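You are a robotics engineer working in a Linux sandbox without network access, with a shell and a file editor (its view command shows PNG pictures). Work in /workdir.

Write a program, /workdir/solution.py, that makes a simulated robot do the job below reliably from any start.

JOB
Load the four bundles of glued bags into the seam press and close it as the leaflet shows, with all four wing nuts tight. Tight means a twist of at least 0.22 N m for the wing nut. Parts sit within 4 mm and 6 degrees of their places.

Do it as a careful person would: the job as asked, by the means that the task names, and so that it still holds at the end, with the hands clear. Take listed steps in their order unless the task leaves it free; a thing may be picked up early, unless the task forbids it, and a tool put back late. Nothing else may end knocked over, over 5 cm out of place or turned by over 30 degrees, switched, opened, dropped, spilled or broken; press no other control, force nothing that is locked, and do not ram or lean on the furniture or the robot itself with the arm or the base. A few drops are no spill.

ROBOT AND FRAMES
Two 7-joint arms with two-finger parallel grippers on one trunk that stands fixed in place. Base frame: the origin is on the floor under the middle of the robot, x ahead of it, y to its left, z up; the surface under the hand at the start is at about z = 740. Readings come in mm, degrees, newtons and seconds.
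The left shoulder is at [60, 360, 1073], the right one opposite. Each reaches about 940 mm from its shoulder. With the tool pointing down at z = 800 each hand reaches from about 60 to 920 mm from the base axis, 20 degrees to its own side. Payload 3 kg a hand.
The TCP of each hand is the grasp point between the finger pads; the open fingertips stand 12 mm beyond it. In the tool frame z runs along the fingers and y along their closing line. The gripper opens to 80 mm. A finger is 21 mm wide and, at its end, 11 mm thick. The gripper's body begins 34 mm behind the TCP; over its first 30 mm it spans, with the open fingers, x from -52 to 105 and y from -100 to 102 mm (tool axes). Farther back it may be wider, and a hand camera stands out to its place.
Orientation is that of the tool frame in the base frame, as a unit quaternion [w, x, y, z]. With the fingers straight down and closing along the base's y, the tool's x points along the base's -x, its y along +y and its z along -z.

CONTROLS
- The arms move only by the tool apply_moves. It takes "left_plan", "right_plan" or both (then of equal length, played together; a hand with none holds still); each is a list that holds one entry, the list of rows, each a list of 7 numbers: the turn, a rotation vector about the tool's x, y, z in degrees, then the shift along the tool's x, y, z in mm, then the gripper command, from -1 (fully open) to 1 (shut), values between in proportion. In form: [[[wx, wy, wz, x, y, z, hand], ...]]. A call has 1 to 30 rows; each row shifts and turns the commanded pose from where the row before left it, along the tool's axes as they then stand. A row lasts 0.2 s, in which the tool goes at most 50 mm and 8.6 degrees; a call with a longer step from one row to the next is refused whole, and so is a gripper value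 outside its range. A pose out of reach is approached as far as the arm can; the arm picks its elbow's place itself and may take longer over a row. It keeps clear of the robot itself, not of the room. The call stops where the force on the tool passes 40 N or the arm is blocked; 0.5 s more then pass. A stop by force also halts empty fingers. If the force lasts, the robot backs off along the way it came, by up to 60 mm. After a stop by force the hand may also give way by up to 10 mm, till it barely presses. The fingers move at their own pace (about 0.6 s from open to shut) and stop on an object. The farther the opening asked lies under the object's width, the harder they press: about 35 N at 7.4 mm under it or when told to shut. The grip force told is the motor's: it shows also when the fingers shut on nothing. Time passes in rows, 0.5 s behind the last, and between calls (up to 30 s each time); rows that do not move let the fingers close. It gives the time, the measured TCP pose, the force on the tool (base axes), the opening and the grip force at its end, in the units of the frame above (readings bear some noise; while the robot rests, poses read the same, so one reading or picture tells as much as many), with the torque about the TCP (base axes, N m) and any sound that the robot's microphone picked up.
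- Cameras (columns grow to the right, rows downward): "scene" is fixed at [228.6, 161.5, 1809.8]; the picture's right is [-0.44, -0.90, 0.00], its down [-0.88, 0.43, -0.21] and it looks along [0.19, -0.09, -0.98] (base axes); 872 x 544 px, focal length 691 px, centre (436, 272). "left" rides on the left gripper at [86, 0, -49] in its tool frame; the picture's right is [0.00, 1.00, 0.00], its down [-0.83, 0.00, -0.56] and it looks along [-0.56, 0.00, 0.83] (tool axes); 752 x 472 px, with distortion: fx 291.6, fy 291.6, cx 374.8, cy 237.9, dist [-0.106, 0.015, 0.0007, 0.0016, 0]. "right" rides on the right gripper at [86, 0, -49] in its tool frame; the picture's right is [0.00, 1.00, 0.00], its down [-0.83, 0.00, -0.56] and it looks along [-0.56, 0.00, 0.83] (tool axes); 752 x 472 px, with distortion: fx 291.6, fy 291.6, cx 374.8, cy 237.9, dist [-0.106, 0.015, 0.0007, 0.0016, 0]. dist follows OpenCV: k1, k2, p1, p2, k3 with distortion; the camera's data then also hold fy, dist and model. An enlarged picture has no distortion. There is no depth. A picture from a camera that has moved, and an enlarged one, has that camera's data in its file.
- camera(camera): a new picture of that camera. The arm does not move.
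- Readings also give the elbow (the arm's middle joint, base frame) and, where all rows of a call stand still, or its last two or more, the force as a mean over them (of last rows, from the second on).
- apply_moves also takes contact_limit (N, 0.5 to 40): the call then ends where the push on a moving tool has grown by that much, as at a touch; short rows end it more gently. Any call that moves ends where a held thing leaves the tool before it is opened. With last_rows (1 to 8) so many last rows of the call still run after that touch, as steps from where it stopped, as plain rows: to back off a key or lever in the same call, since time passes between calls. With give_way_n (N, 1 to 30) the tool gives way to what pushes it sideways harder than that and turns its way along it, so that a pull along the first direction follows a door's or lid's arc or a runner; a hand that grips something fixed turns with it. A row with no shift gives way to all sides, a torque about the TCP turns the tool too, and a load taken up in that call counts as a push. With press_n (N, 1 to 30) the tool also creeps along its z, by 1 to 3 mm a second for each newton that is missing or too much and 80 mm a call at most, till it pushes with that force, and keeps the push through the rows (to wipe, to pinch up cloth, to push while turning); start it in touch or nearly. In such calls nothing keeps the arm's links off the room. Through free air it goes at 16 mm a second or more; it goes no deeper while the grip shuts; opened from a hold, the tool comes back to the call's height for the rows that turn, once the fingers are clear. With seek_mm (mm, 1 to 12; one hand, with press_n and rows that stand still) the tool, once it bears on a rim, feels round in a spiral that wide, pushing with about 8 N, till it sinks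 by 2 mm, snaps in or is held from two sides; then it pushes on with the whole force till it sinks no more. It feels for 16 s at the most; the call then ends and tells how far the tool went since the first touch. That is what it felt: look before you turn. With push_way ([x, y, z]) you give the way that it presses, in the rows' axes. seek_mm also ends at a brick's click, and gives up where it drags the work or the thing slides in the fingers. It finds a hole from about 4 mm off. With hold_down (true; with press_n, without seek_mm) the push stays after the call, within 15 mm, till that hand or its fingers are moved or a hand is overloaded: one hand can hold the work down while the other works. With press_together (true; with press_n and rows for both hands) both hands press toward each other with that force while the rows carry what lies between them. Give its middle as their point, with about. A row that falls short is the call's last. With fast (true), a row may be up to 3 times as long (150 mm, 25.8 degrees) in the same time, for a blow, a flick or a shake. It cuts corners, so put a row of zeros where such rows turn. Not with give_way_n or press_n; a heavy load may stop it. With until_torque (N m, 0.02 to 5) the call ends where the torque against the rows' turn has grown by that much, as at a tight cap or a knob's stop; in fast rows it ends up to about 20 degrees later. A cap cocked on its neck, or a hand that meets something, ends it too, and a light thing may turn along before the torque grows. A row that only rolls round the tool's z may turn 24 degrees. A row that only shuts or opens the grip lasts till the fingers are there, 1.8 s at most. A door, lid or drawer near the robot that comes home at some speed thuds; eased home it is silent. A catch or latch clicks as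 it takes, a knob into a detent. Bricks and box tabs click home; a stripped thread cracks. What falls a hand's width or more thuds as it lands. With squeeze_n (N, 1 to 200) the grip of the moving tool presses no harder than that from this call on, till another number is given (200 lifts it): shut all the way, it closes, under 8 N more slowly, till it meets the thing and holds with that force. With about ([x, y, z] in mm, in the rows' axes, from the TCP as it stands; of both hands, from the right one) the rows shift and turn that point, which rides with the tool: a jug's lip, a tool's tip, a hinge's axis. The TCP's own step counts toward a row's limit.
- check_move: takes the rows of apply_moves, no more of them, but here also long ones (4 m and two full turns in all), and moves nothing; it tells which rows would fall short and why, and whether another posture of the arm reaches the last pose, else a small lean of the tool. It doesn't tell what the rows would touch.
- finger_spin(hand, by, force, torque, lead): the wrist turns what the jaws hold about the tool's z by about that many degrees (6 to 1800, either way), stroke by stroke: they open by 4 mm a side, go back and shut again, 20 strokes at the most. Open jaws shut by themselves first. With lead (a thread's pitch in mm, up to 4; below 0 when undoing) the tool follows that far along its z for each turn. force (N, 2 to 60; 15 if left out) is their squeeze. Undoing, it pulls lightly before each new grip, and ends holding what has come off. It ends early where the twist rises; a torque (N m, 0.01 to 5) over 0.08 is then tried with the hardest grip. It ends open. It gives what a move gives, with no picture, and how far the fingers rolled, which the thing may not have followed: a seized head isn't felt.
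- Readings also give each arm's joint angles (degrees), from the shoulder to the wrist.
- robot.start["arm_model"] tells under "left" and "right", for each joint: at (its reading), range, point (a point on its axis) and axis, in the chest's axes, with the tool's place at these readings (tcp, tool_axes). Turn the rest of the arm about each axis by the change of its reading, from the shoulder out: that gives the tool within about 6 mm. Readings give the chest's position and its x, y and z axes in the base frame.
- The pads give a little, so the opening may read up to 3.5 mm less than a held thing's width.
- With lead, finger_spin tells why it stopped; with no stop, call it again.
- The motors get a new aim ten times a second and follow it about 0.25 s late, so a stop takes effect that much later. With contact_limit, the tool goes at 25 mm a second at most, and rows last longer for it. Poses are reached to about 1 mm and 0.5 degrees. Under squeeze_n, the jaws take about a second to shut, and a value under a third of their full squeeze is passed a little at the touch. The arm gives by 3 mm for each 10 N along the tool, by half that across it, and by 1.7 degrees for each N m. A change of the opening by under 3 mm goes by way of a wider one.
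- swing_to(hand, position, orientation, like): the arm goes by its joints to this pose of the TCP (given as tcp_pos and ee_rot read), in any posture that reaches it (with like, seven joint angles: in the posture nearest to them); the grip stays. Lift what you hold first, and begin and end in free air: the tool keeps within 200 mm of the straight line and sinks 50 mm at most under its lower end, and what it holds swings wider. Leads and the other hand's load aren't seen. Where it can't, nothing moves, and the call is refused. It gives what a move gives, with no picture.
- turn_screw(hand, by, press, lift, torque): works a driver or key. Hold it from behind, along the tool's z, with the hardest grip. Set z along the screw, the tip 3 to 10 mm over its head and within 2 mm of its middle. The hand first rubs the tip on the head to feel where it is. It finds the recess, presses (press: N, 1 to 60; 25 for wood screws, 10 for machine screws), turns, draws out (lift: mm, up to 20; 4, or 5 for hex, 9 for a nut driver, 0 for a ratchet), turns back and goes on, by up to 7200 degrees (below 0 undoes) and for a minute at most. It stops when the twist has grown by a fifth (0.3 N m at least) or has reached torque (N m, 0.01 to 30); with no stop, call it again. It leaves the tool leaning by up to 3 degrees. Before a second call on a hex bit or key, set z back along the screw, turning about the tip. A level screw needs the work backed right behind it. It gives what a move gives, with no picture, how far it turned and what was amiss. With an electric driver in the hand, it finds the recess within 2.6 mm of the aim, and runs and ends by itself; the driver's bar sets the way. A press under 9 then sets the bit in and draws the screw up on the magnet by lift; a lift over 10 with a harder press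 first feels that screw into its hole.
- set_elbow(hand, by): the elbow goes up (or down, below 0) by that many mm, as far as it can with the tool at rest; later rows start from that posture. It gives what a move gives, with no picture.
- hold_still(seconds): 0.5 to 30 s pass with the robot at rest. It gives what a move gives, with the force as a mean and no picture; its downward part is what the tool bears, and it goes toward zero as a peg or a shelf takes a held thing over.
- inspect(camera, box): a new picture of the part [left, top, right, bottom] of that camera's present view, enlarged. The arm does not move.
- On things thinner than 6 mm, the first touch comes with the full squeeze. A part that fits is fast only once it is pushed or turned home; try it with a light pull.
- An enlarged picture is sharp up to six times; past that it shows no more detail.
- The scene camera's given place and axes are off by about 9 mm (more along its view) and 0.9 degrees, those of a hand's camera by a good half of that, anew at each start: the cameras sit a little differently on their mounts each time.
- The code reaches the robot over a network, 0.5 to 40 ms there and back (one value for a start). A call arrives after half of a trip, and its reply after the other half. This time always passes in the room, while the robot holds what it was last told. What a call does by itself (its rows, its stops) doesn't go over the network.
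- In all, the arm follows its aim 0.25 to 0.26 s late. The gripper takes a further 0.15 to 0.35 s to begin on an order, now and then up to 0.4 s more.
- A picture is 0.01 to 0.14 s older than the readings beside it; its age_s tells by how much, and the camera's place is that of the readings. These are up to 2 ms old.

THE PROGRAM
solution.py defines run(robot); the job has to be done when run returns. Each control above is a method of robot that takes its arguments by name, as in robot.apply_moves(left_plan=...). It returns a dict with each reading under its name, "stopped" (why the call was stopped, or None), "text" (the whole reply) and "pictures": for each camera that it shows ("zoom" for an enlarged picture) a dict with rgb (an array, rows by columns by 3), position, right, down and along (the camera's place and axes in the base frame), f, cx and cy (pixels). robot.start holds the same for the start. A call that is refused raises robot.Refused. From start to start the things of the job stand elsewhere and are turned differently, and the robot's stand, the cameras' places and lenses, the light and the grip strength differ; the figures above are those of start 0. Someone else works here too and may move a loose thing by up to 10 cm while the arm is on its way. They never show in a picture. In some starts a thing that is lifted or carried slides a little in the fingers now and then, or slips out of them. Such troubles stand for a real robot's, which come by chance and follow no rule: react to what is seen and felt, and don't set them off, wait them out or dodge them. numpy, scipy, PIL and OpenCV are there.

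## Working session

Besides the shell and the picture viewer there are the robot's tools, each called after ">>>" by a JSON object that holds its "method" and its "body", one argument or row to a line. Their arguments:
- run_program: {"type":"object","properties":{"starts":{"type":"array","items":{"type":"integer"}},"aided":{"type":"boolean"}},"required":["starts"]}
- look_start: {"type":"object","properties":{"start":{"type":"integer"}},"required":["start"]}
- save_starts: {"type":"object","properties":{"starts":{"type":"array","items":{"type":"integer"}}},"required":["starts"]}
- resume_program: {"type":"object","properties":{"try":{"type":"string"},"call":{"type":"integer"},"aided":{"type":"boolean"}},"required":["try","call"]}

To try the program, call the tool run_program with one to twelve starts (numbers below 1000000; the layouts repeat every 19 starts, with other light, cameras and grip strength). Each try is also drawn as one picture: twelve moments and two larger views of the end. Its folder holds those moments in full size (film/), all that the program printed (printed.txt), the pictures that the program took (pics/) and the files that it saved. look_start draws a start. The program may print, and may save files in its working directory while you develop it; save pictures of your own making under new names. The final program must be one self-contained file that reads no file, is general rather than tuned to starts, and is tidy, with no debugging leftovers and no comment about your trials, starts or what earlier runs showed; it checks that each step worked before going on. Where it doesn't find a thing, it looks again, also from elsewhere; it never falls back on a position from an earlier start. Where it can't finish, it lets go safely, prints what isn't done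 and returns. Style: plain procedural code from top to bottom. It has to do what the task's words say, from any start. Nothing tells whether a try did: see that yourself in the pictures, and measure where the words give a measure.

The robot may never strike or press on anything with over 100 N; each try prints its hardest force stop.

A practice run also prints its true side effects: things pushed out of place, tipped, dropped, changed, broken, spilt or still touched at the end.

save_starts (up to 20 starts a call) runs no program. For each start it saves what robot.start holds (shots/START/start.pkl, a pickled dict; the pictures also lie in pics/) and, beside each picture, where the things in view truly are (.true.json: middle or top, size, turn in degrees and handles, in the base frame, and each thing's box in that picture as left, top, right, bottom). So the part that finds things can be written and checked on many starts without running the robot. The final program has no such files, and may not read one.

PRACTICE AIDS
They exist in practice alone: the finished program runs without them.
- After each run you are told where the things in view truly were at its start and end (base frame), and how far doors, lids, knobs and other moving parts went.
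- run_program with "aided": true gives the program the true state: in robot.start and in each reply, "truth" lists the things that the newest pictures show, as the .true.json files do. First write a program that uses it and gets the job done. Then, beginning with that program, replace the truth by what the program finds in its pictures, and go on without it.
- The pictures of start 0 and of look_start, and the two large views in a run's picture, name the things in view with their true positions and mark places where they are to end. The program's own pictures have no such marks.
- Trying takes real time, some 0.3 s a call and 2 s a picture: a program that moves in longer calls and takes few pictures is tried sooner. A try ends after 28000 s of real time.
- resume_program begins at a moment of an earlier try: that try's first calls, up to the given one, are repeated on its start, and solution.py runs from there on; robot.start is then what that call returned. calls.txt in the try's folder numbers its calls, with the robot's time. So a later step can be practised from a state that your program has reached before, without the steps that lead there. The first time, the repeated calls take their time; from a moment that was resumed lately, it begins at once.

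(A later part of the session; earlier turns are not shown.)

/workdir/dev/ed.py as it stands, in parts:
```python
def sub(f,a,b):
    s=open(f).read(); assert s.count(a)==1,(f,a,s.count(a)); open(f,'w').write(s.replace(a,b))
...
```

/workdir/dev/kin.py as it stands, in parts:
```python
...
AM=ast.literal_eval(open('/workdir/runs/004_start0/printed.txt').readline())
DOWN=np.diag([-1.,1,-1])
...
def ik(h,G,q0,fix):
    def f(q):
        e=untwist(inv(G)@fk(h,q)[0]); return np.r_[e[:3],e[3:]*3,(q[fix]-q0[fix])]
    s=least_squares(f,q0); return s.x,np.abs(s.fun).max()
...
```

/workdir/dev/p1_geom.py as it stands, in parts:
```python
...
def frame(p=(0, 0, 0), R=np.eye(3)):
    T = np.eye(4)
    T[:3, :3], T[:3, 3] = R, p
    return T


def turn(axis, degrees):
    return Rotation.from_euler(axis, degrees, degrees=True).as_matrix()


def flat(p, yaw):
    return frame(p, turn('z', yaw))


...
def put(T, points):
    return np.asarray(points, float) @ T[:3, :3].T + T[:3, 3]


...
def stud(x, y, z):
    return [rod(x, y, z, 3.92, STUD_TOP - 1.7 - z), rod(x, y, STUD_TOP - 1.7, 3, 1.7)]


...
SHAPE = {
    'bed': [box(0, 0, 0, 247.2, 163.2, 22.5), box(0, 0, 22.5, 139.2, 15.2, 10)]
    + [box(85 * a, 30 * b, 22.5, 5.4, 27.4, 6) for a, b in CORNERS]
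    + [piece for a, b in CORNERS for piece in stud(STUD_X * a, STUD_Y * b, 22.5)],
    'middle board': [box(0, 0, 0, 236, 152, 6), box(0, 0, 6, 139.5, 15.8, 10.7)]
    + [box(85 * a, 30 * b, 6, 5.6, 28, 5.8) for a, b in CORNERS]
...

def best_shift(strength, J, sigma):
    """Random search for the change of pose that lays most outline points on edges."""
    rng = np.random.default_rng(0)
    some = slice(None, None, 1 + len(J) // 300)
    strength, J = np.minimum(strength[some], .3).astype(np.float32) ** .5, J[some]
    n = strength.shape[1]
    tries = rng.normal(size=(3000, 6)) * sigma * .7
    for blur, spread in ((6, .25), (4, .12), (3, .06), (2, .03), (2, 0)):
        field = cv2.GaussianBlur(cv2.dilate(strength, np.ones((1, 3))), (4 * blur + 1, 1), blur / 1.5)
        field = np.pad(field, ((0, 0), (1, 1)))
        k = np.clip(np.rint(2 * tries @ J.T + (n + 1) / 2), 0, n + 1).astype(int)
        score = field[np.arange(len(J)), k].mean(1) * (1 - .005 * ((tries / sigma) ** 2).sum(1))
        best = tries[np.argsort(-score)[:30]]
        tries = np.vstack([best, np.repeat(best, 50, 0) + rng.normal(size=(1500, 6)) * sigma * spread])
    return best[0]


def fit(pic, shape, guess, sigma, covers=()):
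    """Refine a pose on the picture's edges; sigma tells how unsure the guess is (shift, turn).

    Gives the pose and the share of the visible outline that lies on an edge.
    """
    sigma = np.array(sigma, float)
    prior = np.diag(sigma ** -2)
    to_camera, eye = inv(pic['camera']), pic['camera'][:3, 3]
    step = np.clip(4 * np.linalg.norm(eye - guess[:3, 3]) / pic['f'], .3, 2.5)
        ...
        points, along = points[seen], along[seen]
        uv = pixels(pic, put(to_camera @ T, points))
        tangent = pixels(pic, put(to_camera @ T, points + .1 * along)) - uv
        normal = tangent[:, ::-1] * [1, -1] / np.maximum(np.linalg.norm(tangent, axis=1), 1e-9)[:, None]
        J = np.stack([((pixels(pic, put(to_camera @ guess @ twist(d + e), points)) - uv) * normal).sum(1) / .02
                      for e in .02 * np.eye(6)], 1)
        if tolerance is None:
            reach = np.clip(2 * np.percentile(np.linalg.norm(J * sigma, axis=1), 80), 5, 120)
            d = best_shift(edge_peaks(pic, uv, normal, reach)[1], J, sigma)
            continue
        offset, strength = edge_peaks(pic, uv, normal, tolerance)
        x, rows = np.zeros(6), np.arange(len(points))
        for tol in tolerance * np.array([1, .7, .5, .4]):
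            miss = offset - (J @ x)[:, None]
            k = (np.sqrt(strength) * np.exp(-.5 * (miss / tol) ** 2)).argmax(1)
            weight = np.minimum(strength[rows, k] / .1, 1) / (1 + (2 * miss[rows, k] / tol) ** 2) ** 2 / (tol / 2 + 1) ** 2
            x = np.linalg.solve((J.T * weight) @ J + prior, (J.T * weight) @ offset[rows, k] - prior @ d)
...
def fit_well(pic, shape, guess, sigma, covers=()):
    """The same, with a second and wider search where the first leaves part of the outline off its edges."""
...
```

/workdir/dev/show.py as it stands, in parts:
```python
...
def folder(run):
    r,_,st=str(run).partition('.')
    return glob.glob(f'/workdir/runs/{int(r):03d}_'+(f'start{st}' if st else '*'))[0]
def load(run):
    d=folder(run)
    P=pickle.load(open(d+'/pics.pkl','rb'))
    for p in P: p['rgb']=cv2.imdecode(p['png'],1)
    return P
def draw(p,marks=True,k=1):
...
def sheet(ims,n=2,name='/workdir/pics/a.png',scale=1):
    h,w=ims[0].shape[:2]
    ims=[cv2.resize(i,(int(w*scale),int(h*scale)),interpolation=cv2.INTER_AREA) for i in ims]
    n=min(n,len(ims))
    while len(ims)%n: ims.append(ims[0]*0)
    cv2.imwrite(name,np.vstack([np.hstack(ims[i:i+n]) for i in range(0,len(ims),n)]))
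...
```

```bash
cd /workdir; python - <<E
import pickle,glob
f=sorted(glob.glob('shots/*/start.pkl'))[0]
s=pickle.load(open(f,'rb'))
for j in s['arm_model']['left']['joints'] if 'joints' in s['arm_model']['left'] else s['arm_model']['left']: print(j)
E
ls; ls tries 2>/dev/null | tail -15; cat dev/pr.sh dev/show.py dev/tplan.py; df -h /workdir | tail -1
```

```text
dev
pics
runs
shots
solution.py
start0
cat /workdir/runs/$1*/printed.txt | grep -v "stopped in row.*touch'" | sed 's/apply_moves//; s/; the commanded pose is now.*//; s/stopped in row \([0-9]*\) (.* hand):/r\1/; s/the [a-z]* tool went since the first touch//; s/it sank and bears again, or is held from two sides/sank/; s/the torque grew by the amount asked/torque/; s/  */ /g' | cut -c1-${2:-140}
import sys,pickle,glob,cv2,numpy as np
def folder(run):
    r,_,st=str(run).partition('.')
    return glob.glob(f'/workdir/runs/{int(r):03d}_'+(f'start{st}' if st else '*'))[0]
def load(run):
    d=folder(run)
    P=pickle.load(open(d+'/pics.pkl','rb'))
    for p in P: p['rgb']=cv2.imdecode(p['png'],1)
    return P
def draw(p,marks=True,k=1):
    im=cv2.resize(p['rgb'],None,fx=k,fy=k,interpolation=cv2.INTER_CUBIC)[:,:,::-1].copy()
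    for uv,good in (p.get('marks',[]) if marks else []):
        for u,g in zip(uv,good):
            u=np.rint((u+.5)*k-.5).astype(int)
            cv2.circle(im,(int(u[0]),int(u[1])),1 if k>1 else 0,(255,255,0) if g else (0,0,255),-1)
            if k==1 and 0<=u[1]<im.shape[0] and 0<=u[0]<im.shape[1]-1: im[u[1],u[0]+1]=(255,255,0) if g else (0,0,255)
    cv2.putText(im,str(p.get('call','')),(5,20),0,.7,(255,0,255),2)
    return im
def sheet(ims,n=2,name='/workdir/pics/a.png',scale=1):
    h,w=ims[0].shape[:2]
    ims=[cv2.resize(i,(int(w*scale),int(h*scale)),interpolation=cv2.INTER_AREA) for i in ims]
    n=min(n,len(ims))
    while len(ims)%n: ims.append(ims[0]*0)
    cv2.imwrite(name,np.vstack([np.hstack(ims[i:i+n]) for i in range(0,len(ims),n)]))
if __name__=='__main__':
    P=load(sys.argv[1]); print([p['call'] for p in P])
    a=[x for x in sys.argv[2:] if x!='n']
    sel=[p for p in P if not a or any((int(x.split('-')[0])<=p['call']<=int(x.split('-')[-1])) for x in a)]
    n=len(sel)
    sheet([draw(p,'n' not in sys.argv) for p in sel],2 if n<=6 else 3 if n<=12 else 4,scale=1 if n<=4 else .85 if n<=6 else .66 if n<=12 else .5)
def picfile(run,call):
    d=folder(run)
    calls=[int(l.split()[0]) for l in open(d+'/calls.txt') if l.split()[-1] in('camera','inspect')]
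    fs=sorted((f for f in glob.glob(d+'/pics/*.json') if '/000_' not in f),key=lambda f:int(f.split('/')[-1].split('_')[0]))
    return fs[calls.index(call)][:-5]
import pickle,time,sys
for f in ('p1_geom.py','p2_arm.py','p3_find.py','p4_plan.py','p5_job.py'): exec(open(f).read())
L=pickle.load(open('layouts.pkl','rb'))
def shift(way):
    p=way['part']; out.append(f"[shift {p['name']} {p['pose'][:2,3].round().tolist()} -> {way['spot'][:2,3].tolist()} {way['hand'][0]} c{way['cost']:.1f} g{way['opening']-way['width']:.1f} t{lean_of(way['rel']):.0f}]")
    p['pose']=way['spot']
def put_in(way,place,lay):
    if way['cost']>5: out.append(f"{way['part']['name']}:{way['hand'][0]}{way['cost']:.0f}")
    way['part'].update(pose=bed()['pose']@place@way['spin'],loaded=True); return True
def survey(): raise KeyError
for i in map(int,sys.argv[1:]) if sys.argv[1:] else range(19):
    t0=time.time(); things=[]; out=[]
    for n,T in L[i]:
        if not any(t['name']==n and apart(t['pose'],T)<5 for t in things): things.append(dict(name=n,pose=T,loaded=n=='bed',lost=False))
    things.sort(key=lambda t:t['name']!='bed')
    state.update(things=things,blocked=[],table=cv2.convexHull(obstacles(things,np.eye(4),None,np.inf)[:,:2].astype(np.float32)))
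    choose_first_pocket()
    for k,(name,place,lay) in enumerate(STEPS):
        if k<3: clear_round_press()
        if not any(p['name']==name for p in loose_parts()): continue
        try: load(name,place,lay)
        except KeyError: out.append('NONE '+name)
    print(i,round(time.time()-t0,1),' '.join(out).replace('.0','').replace('shift ','')[:330],flush=True)
/dev/vda        252G  4.6G   77G   6% /Traceback (most recent call last):
  File "<stdin>", line 4, in <module>
KeyError: 'arm_model'
```

```bash
cd /workdir; grep -rn "range" dev/*.py | grep -i "arm_model\|j\[" | head; ls runs | tail -14; cat dev/kin.py | head -30; ls runs/001*
```

```text
034_start38
034_start39
034_start40
034_start41
034_start42
034_start43
034_start44
034_start45
035_start3
035_start7
036_start11
036_start13
036_start7
036_start9
import numpy as np,re,ast
from scipy.spatial.transform import Rotation
from scipy.optimize import least_squares
from p1_geom import *
AM=ast.literal_eval(open('/workdir/runs/004_start0/printed.txt').readline())
DOWN=np.diag([-1.,1,-1])
def fk(h,q):
    m=AM[h];T=frame((0,0,1073));pts=[]
    for a,p,x,v in zip(m['at'],m['point'],m['axis'],q):
        pts.append(put(T,p))
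        R=Rotation.from_rotvec(np.array(x)*(v-a),degrees=True).as_matrix()
        T=T@frame(p-R@np.array(p),R)
    return T@frame(m['tcp'],np.array(m['tool_axes']).T),np.array(pts)
def ik(h,G,q0,fix):
    def f(q):
        e=untwist(inv(G)@fk(h,q)[0]); return np.r_[e[:3],e[3:]*3,(q[fix]-q0[fix])]
    s=least_squares(f,q0); return s.x,np.abs(s.fun).max()
if __name__=='__main__':
    np.set_printoptions(suppress=True,precision=0,linewidth=200)
    for x,y in((349,367),(300,285)):
      for z in (760,866):
        G=frame((x,y,z),turn('z',-90)@DOWN)
        print(x,y,z)
        for sg in (1,-1):
          q=np.array([0,-20,0,170,0,30,-90.])
          for d in range(0,131,15):
            q[6]=-90-np.degrees(np.arctan2(y-360,x-60))+sg*d
            q,e=ik('left',G,q,6); print('  ',sg*d,q,round(e,1),'elbow',fk('left',q)[1][3],'wrist',fk('left',q)[1][4])ls: cannot access 'runs/001*': No such file or directory
```

```bash
cd /workdir/dev; export OMP_NUM_THREADS=1; python - <<E
from kin import *
print(AM['left']['range'])
np.set_printoptions(suppress=True,precision=0,linewidth=200)
def tool_at(p, yaw, tilt=0.): return frame(p, turn('z', yaw) @ turn('y', tilt) @ DOWN)
for r in (350,450,550,650):
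  for yaw in (0,-45,-90,-135):
    out=[]
    for t in (45,0,-30):
        G=tool_at((60+r,360,755),yaw,t)
        q,e=ik('left',G,np.array([0,20,0,110,0,50,yaw*1.]),2)
        out.append(f"{q[[3,4,5,6]]} {e:.0f} r{np.hypot(*(G[:2,3]-207*G[:2,2]-[60,360])):.0f}")
    print(r,yaw,*out,sep=' | ')
E
```

```text
[[-164.0, 164.0], [-99.0, 99.0], [-164.0, 164.0], [6.0, 174.0], [-164.0, 164.0], [-33.0, 179.0], [-209.0, 119.0]]
350 | 0 | [130.   0.  64.   0.] 0 r496 | [161.   1.   0.  -0.] 0 r350 | [167.   0. -55.   0.] 0 r246
350 | -45 | [136. -28.  58. -10.] 0 r465 | [161.   1.   0. -46.] 0 r350 | [161. -50. -38. -24.] 0 r286
350 | -90 | [147. -68.  48. -12.] 0 r379 | [161.   1.   0. -91.] 0 r350 | [ 151.   70.   32. -163.] 0 r365
350 | -135 | [ 157. -121.   43.   -4.] 0 r267 | [ 161.    1.    0. -136.] 0 r350 | [ 145.   30.   40. -168.] 0 r429
450 | 0 | [109.   0.  75.   0.] 0 r596 | [144.   0.  11.   0.] 0 r450 | [154.   0. -39.   0.] 0 r346
450 | -45 | [116. -27.  67. -16.] 0 r563 | [144.   0.  11. -45.] 0 r450 | [141. -69. -29.   3.] 0 r384
450 | -90 | [132. -63.  51. -22.] 0 r473 | [144.   0.  11. -90.] 0 r450 | [ 136.   59.   35. -150.] 0 r462
450 | -135 | [ 142. -117.   38.  -15.] 0 r362 | [ 144.    0.   11. -135.] 0 r450 | [ 127.   25.   49. -161.] 0 r528
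550 | 0 | [80.  0. 89.  0.] 0 r696 | [125.  -0.  21.   0.] 0 r550 | [137.   0. -26.   0.] 0 r446
550 | -45 | [ 92. -26.  78. -22.] 0 r662 | [125.  -0.  21. -45.] 0 r550 | [ 110. -105.  -27.   48.] 0 r482
550 | -90 | [113. -58.  55. -32.] 0 r569 | [125.  -0.  21. -90.] 0 r550 | [ 118.   50.   40. -139.] 0 r560
550 | -135 | [ 125. -109.   35.  -28.] 0 r458 | [ 125.   -0.   21. -135.] 0 r550 | [ 105.   22.   59. -156.] 0 r627
650 | 0 | [ 27.   0. 111.   0.] 11 r796 | [102.  -0.  33.   0.] 0 r650 | [118.   0. -14.   0.] 0 r546
650 | -45 | [ 53. -25.  95. -30.] 0 r761 | [102.  -0.  33. -45.] 0 r650 | [ 107.   72.   22. -111.] 0 r581
650 | -90 | [ 91. -53.  61. -43.] 0 r666 | [102.  -0.  33. -90.] 0 r650 | [  96.   42.   48. -128.] 0 r658
650 | -135 | [107. -98.  32. -43.] 0 r556 | [ 102.   -0.   33. -135.] 0 r650 | [  75.   20.   72. -150.] 0 r727
```

```bash
cd /workdir/runs/034_start40; tail -5 calls.txt | cut -c1-300; tail -22 printed.txt | cut -c1-260; grep -n "swing" calls.txt | tail -5 | cut -c1-200; cd ../034_start43; grep -n "near the other" printed.txt | cut -c1-300
```

```text
173 153.2 s inspect
174 153.4 s inspect
175 153.6 s inspect
176 157.9 s swing_to
177 158.9 s hold_still
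    ~~~~~~~~~^^
  File "solution.py", line 910, in get_ready
    survey()
    ~~~~~~^^
  File "solution.py", line 859, in survey
    wide = overview(hand, x, y, z)
  File "solution.py", line 801, in overview
    swing(hand, tool_at(point, 0, 20))
    ~~~~~^^^^^^^^^^^^^^^^^^^^^^^^^^^^^
  File "solution.py", line 492, in swing
    order('swing_to', hand=hand, position=goal[:3, 3].tolist(), like=[float(q) for q in like],
    ~~~~~^^^^^^^^^^^^^^^^^^^^^^^^^^^^^^^^^^^^^^^^^^^^^^^^^^^^^^^^^^^^^^^^^^^^^^^^^^^^^^^^^^^^^
          orientation=np.roll(Rotation.from_matrix(goal[:3, :3]).as_quat(), 1).tolist())
          ^^^^^^^^^^^^^^^^^^^^^^^^^^^^^^^^^^^^^^^^^^^^^^^^^^^^^^^^^^^^^^^^^^^^^^^^^^^^^^
  File "solution.py", line 398, in order
    reply = getattr(state['robot'], control)(**arguments)
    return self._answer()
           ~~~~~~~~~~~~^^
Refused: it found no way there; nothing moved
123:123 119.6 s swing_to
125:125 124.8 s swing_to
148:148 139.8 s swing_to
150:150 144.9 s swing_to
176:176 157.9 s swing_to
99:[175 271s]     * apply_moves ['stopped in row 3 (left hand): the arm was blocked (arm near the other arm); the commanded pose is now the measured one']
```

```bash
cd /workdir; grep -n "^\[4[12][0-9] " runs/034_start39/printed.txt | cut -c1-170 | head -20; cd dev; python show.py 34.39 418-422 >/dev/null; grep -v "^\[" ../runs/036_start9/printed.txt | head -30
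```

```text
241:[411 692s]     fit left wing nut [ 0.84 -0.4  -0.06  0.01  0.    0.12] 0.93
242:[412 692s]     fit left washer [ 1.19 -1.21  1.27  0.03 -0.06 -0.  ] 0.97
243:[412 692s]   gap 8.95
244:[414 698s]     fit left washer [-0.66 -0.63 -0.73  0.   -0.01  0.  ] 0.97
245:[416 702s]   opening 19.3 [-0.1   0.2   0.5   0.03  0.02  0.03]
246:[418 704s]     in hand [-0.02 -0.28  0.06  0.23 -0.28 -0.  ] 0.98
247:[420 707s]     press left [ 0.69  0.88  0.27 -0.    0.02 -0.29] 0.81
248:[422 710s]     in hand [ 0.24  0.05  0.16  0.16 -0.1   0.  ] 0.98
249:[422 710s]     stud [-3.44  2.37 -0.84] 0.32
251:[425 718s]     * apply_moves ['stopped in row 7 (left hand): touch']
252:[426 719s]     * apply_moves ['stopped in row 3 (left hand): touch']
253:[426 719s]   left 7.3
wing nut 69 6  [  -4. -138.] 764 lean 4 roll 4
wing nut 108 10  [50. 38.] 753 lean 120 roll 0
wing nut 86 0  [0. 0.] 740 lean 0 roll 0
wing nut 59 11  [-10. -43.] 748 lean 90 roll -18
washer 59 2  [1. 3.] 739 lean 0 roll 0
washer 109 4  [  3. -54.] 740 lean 0 roll 0
washer 114 6  [-1. -2.] 739 lean 0 roll 0
washer 97 11  [-14. -12.] 740 lean 0 roll 0
washer 91 5  [-25.  -6.] 751 lean 90 roll 0
washer 95 6  [5. 4.] 739 lean 0 roll 0
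washer 89 0  [0. 1.] 740 lean 0 roll 0
washer 65 0  [0. 3.] 739 lean 0 roll 0
real 2327 MB 389 cpu 694
```

View /workdir/pics/a.png

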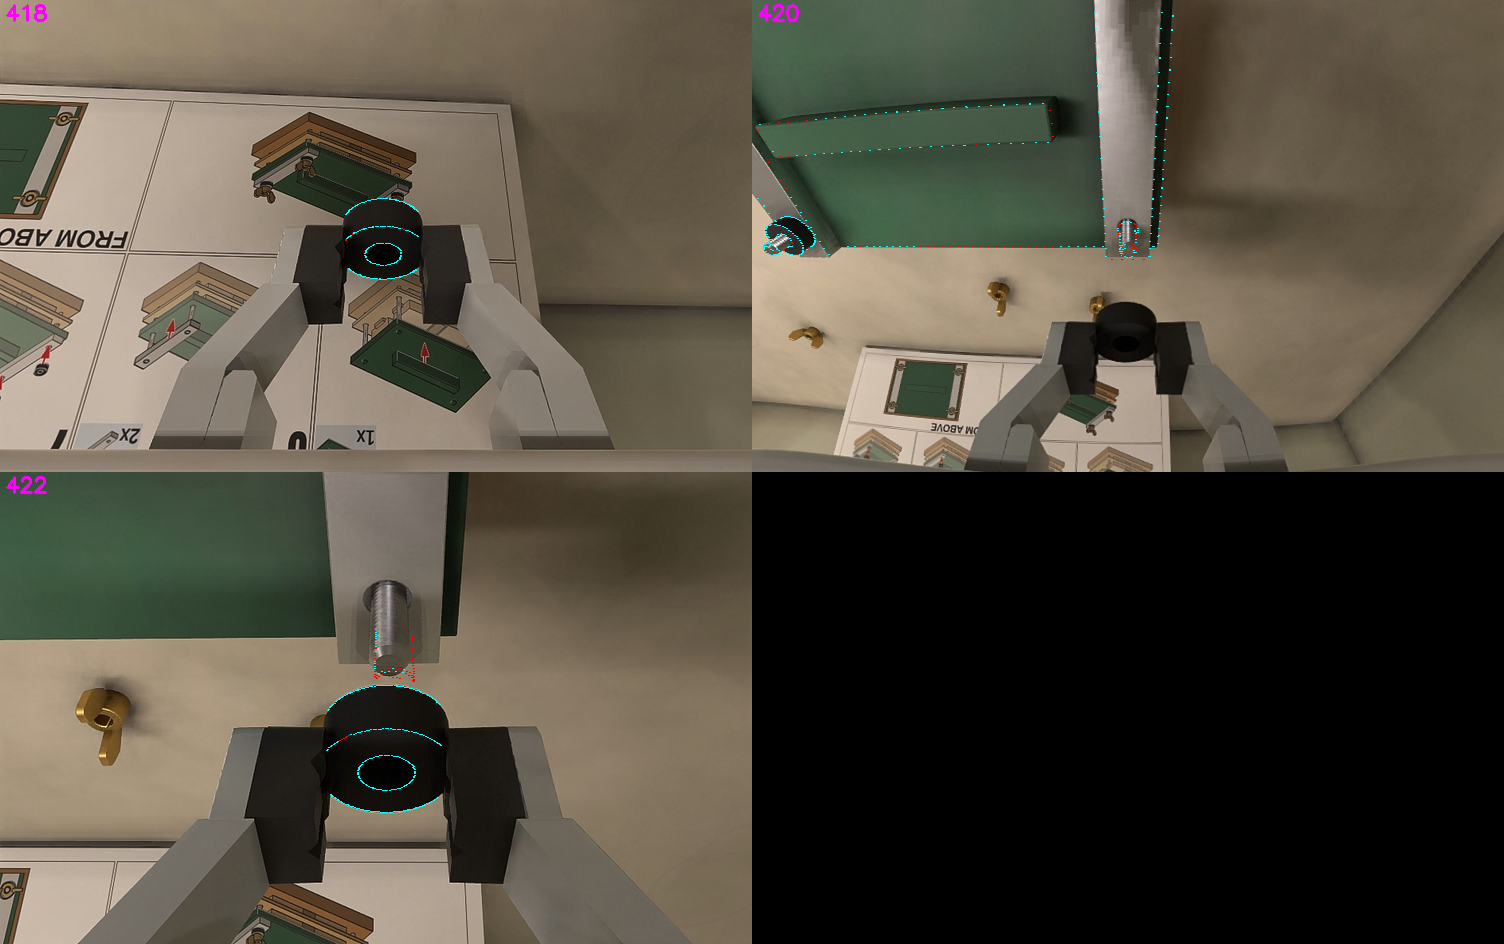

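```bash
cd /workdir/runs/034_start43; sed -n 92,103p printed.txt | cut -c1-220; cd ../034_start40;  grep "survey" printed.txt | cut -c1-200; grep -n "^\[4[0-1][0-9] " ../034_start39/printed.txt | cut -c1-170 | head -8
```

```text
[163 252s]     * apply_moves ['stopped in row 10 (left hand): touch']
[164 253s]     * apply_moves ['stopped in row 3 (left hand): touch']
[164 253s]   left 4.76
[169 260s]     fit left bed [ 0.36  0.03 -0.11 -0.01  0.01  0.07] 0.94
[169 260s]     fit left bundle [ 0.47  0.84 -0.13 -0.08  0.17 -0.24] 0.95
[169 260s] STEP 2
[169 260s] FETCH middle board right [299.94 285.57 739.01] rel [ 0.   0.  19.5] -21.97 0.0 open 26 cost 0.01
[175 271s]     * apply_moves ['stopped in row 3 (left hand): the arm was blocked (arm near the other arm); the commanded pose is now the measured one']
[176 271s]     fit right middle board [-1.88  0.15  1.14 -0.01 -0.05 -0.16] 0.99
[176 271s]   gap 31.18
[179 279s]     fit right middle board [ 2.04  0.72 -1.32  0.01  0.   -0.02] 0.91
[181 284s]   opening 15.3 [-0.5   0.2  -0.4   0.14  0.    0.06]
[77 66s]   survey left {'bundle': 4, 'wing nut': 1, 'washer': 2} 0
[97 92s]   survey right {'bundle': 3, 'wing nut': 1, 'washer': 2} 0
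[122 106s]   survey left {'bundle': 3, 'wing nut': 1, 'washer': 2} 0
[147 126s]   survey right {'bundle': 3, 'wing nut': 1, 'washer': 2} 0
[175 146s]   survey left {'bundle': 3, 'wing nut': 2, 'washer': 2} 0
    survey()
  File "solution.py", line 859, in survey
235:[400 680s]     * apply_moves ['stopped in row 3 (left hand): touch']
236:[401 681s]     * apply_moves ['stopped in row 3 (left hand): touch']
237:[401 681s]   left 6.57
238:[406 686s]     fit left washer [ 1.22  2.8  -0.7  -0.09  0.11 -0.  ] 0.95
239:[406 686s] STEP 11
240:[406 686s] FETCH washer left [664.12 202.2  739.29] rel [ 0.   0.  16.5] 62.62 0.0 open 30.02 cost 2.57
241:[411 692s]     fit left wing nut [ 0.84 -0.4  -0.06  0.01  0.    0.12] 0.93
242:[412 692s]     fit left washer [ 1.19 -1.21  1.27  0.03 -0.06 -0.  ] 0.97
```

```bash
cd /workdir/dev; export OMP_NUM_THREADS=1; cat > t12.py <<'E'
import pickle,sys
from show import *
for f in ('p1_geom.py','p2_arm.py','p3_find.py'): exec(open(f).read())
np.set_printoptions(precision=2,suppress=True)
P=load('34.39'); pic=[p for p in P if p['call']==422][0]
S=pickle.loads(pickle.load(open(folder('34.39')+'/points.pkl','rb'))[11])
T=pic['tool']
ims=[]
for dx,dy in ((0,0),(1,0),(-1,0),(0,1)):
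  for sg in (1,2):
    foot=flat((T[0,3]+dx,T[1,3]+dy,S['things'][0]['pose'][2,3]),0)
    pic['marks']=[]
    seen,q=fit(pic,stud(0,0,91),foot,[sg,sg,sg/2,.03,.03,.01])
    print(dx,dy,sg,T[:3,:3].T@(seen-T)[:3,3],q)
    ims.append(cv2.resize(draw(pic)[80:230,310:460],None,fx=2.5,fy=2.5))
sheet(ims,4)
E
python t12.py
```

```text
0 0 1 [  1.96   0.63 139.32] 0.8552631578947368
0 0 2 [  1.94   0.64 139.37] 0.8552631578947368
1 0 1 [  1.76   0.62 139.51] 0.88
1 0 2 [  1.77   0.64 139.55] 0.88
-1 0 1 [  2.17   0.64 139.14] 0.8552631578947368
-1 0 2 [  2.12   0.65 139.19] 0.8552631578947368
0 1 1 [  1.97   0.65 139.32] 0.8552631578947368
0 1 2 [  1.94   0.65 139.37] 0.8552631578947368
```

View /workdir/pics/a.png

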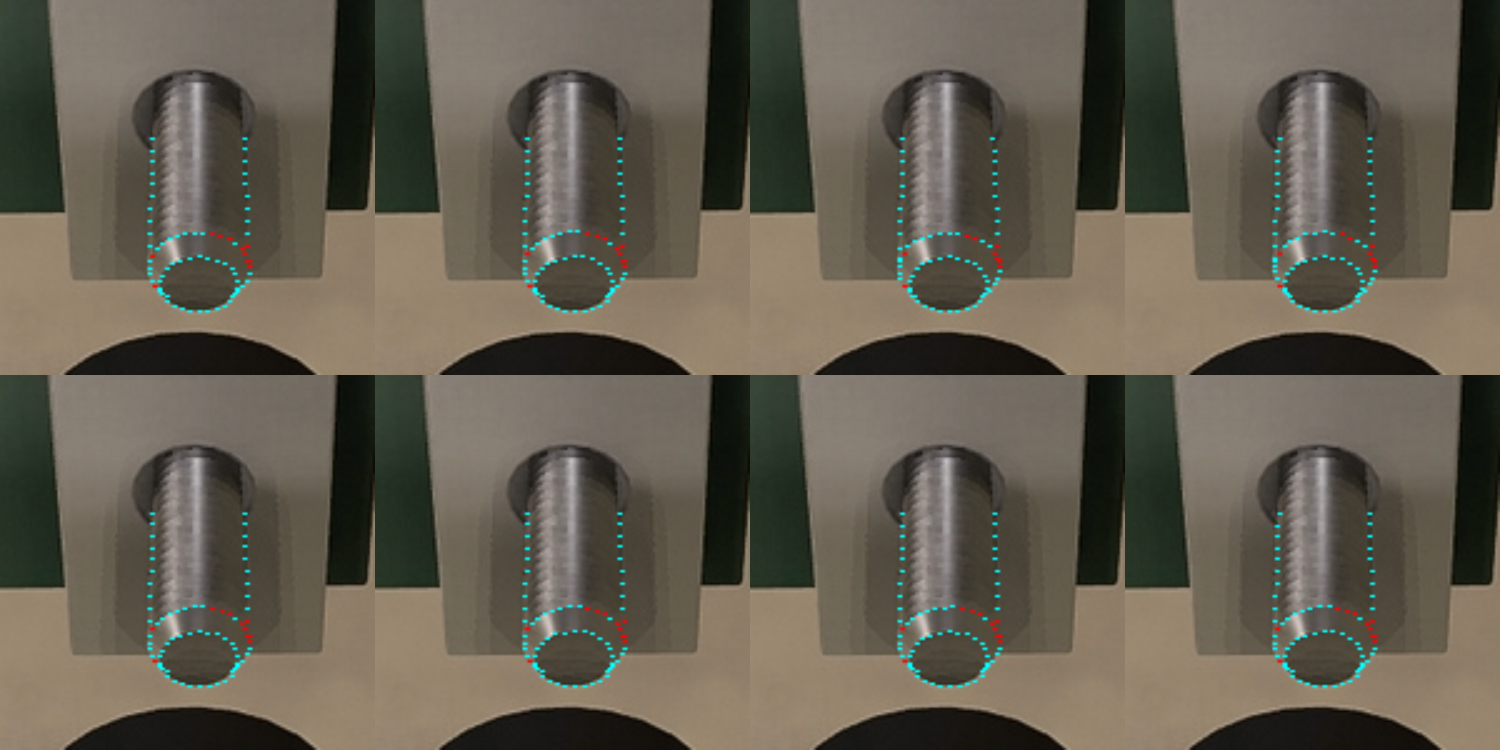

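```bash
cd /workdir/dev; export OMP_NUM_THREADS=1; cp p1_geom.py p2_arm.py p3_find.py p4_plan.py p5_job.py old/; python - <<'E'
from ed import *
f='p1_geom.py'
sub(f,"def best_shift(strength, J, sigma):","def best_shift(strength, J, sigma, full):")
sub(f,"np.minimum(strength[some], .3)","np.minimum(strength[some], full)")
sub(f,"def fit(pic, shape, guess, sigma, covers=()):","def fit(pic, shape, guess, sigma, covers=(), full=.3):")
sub(f,"reach)[1], J, sigma)","reach)[1], J, sigma, full)")
E
cat > t12.py <<'E'
import pickle,sys
from show import *
for f in ('p1_geom.py','p2_arm.py','p3_find.py'): exec(open(f).read())
np.set_printoptions(precision=2,suppress=True)
P=load('34.39'); pic=[p for p in P if p['call']==422][0]
S=pickle.loads(pickle.load(open(folder('34.39')+'/points.pkl','rb'))[11])
T=pic['tool']
W,q=fit_well(pic,SHAPE['washer'],flat(put(T,[0,0,16.5]),0),[1.5,1.5,2,1.5,1.5,.01]); print(q)
for full in (.3,.12,.06,.03):
 for sg in (2,4):
  out=[]
  for dx in (-2,-1,0,1,3,5):
   for dy in (-2,0,2):
    foot=flat(np.r_[put(T,[dx,dy,139])[:2],S['things'][0]['pose'][2,3]],0)
    seen,q=fit(pic,stud(0,0,91),foot,[sg,sg,sg/2,.03,.03,.01],[(SHAPE['washer'],W)],full)
    out.append(int(q*10))
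  print(full,sg,*out)
E
python t12.py
```

```text
0.972972972972973
0.3 2 2 3 3 8 3 3 8 8 8 8 8 8 6 8 8 8 8 8
0.3 4 3 3 3 2 2 2 3 8 8 8 8 8 8 8 8 8 8 8
0.12 2 8 4 5 8 3 8 8 8 8 8 8 8 6 8 8 8 8 8
0.12 4 3 3 3 8 2 8 6 8 8 8 8 8 6 8 8 8 8 8
0.06 2 8 5 5 8 5 8 6 8 8 8 8 8 6 8 8 8 8 8
0.06 4 8 4 4 8 8 8 6 8 8 8 8 8 6 8 8 8 8 8
0.03 2 5 5 5 8 5 8 8 8 8 8 8 8 8 8 8 8 5 5
0.03 4 6 5 4 5 5 8 6 8 8 8 8 8 8 8 8 8 8 6
```

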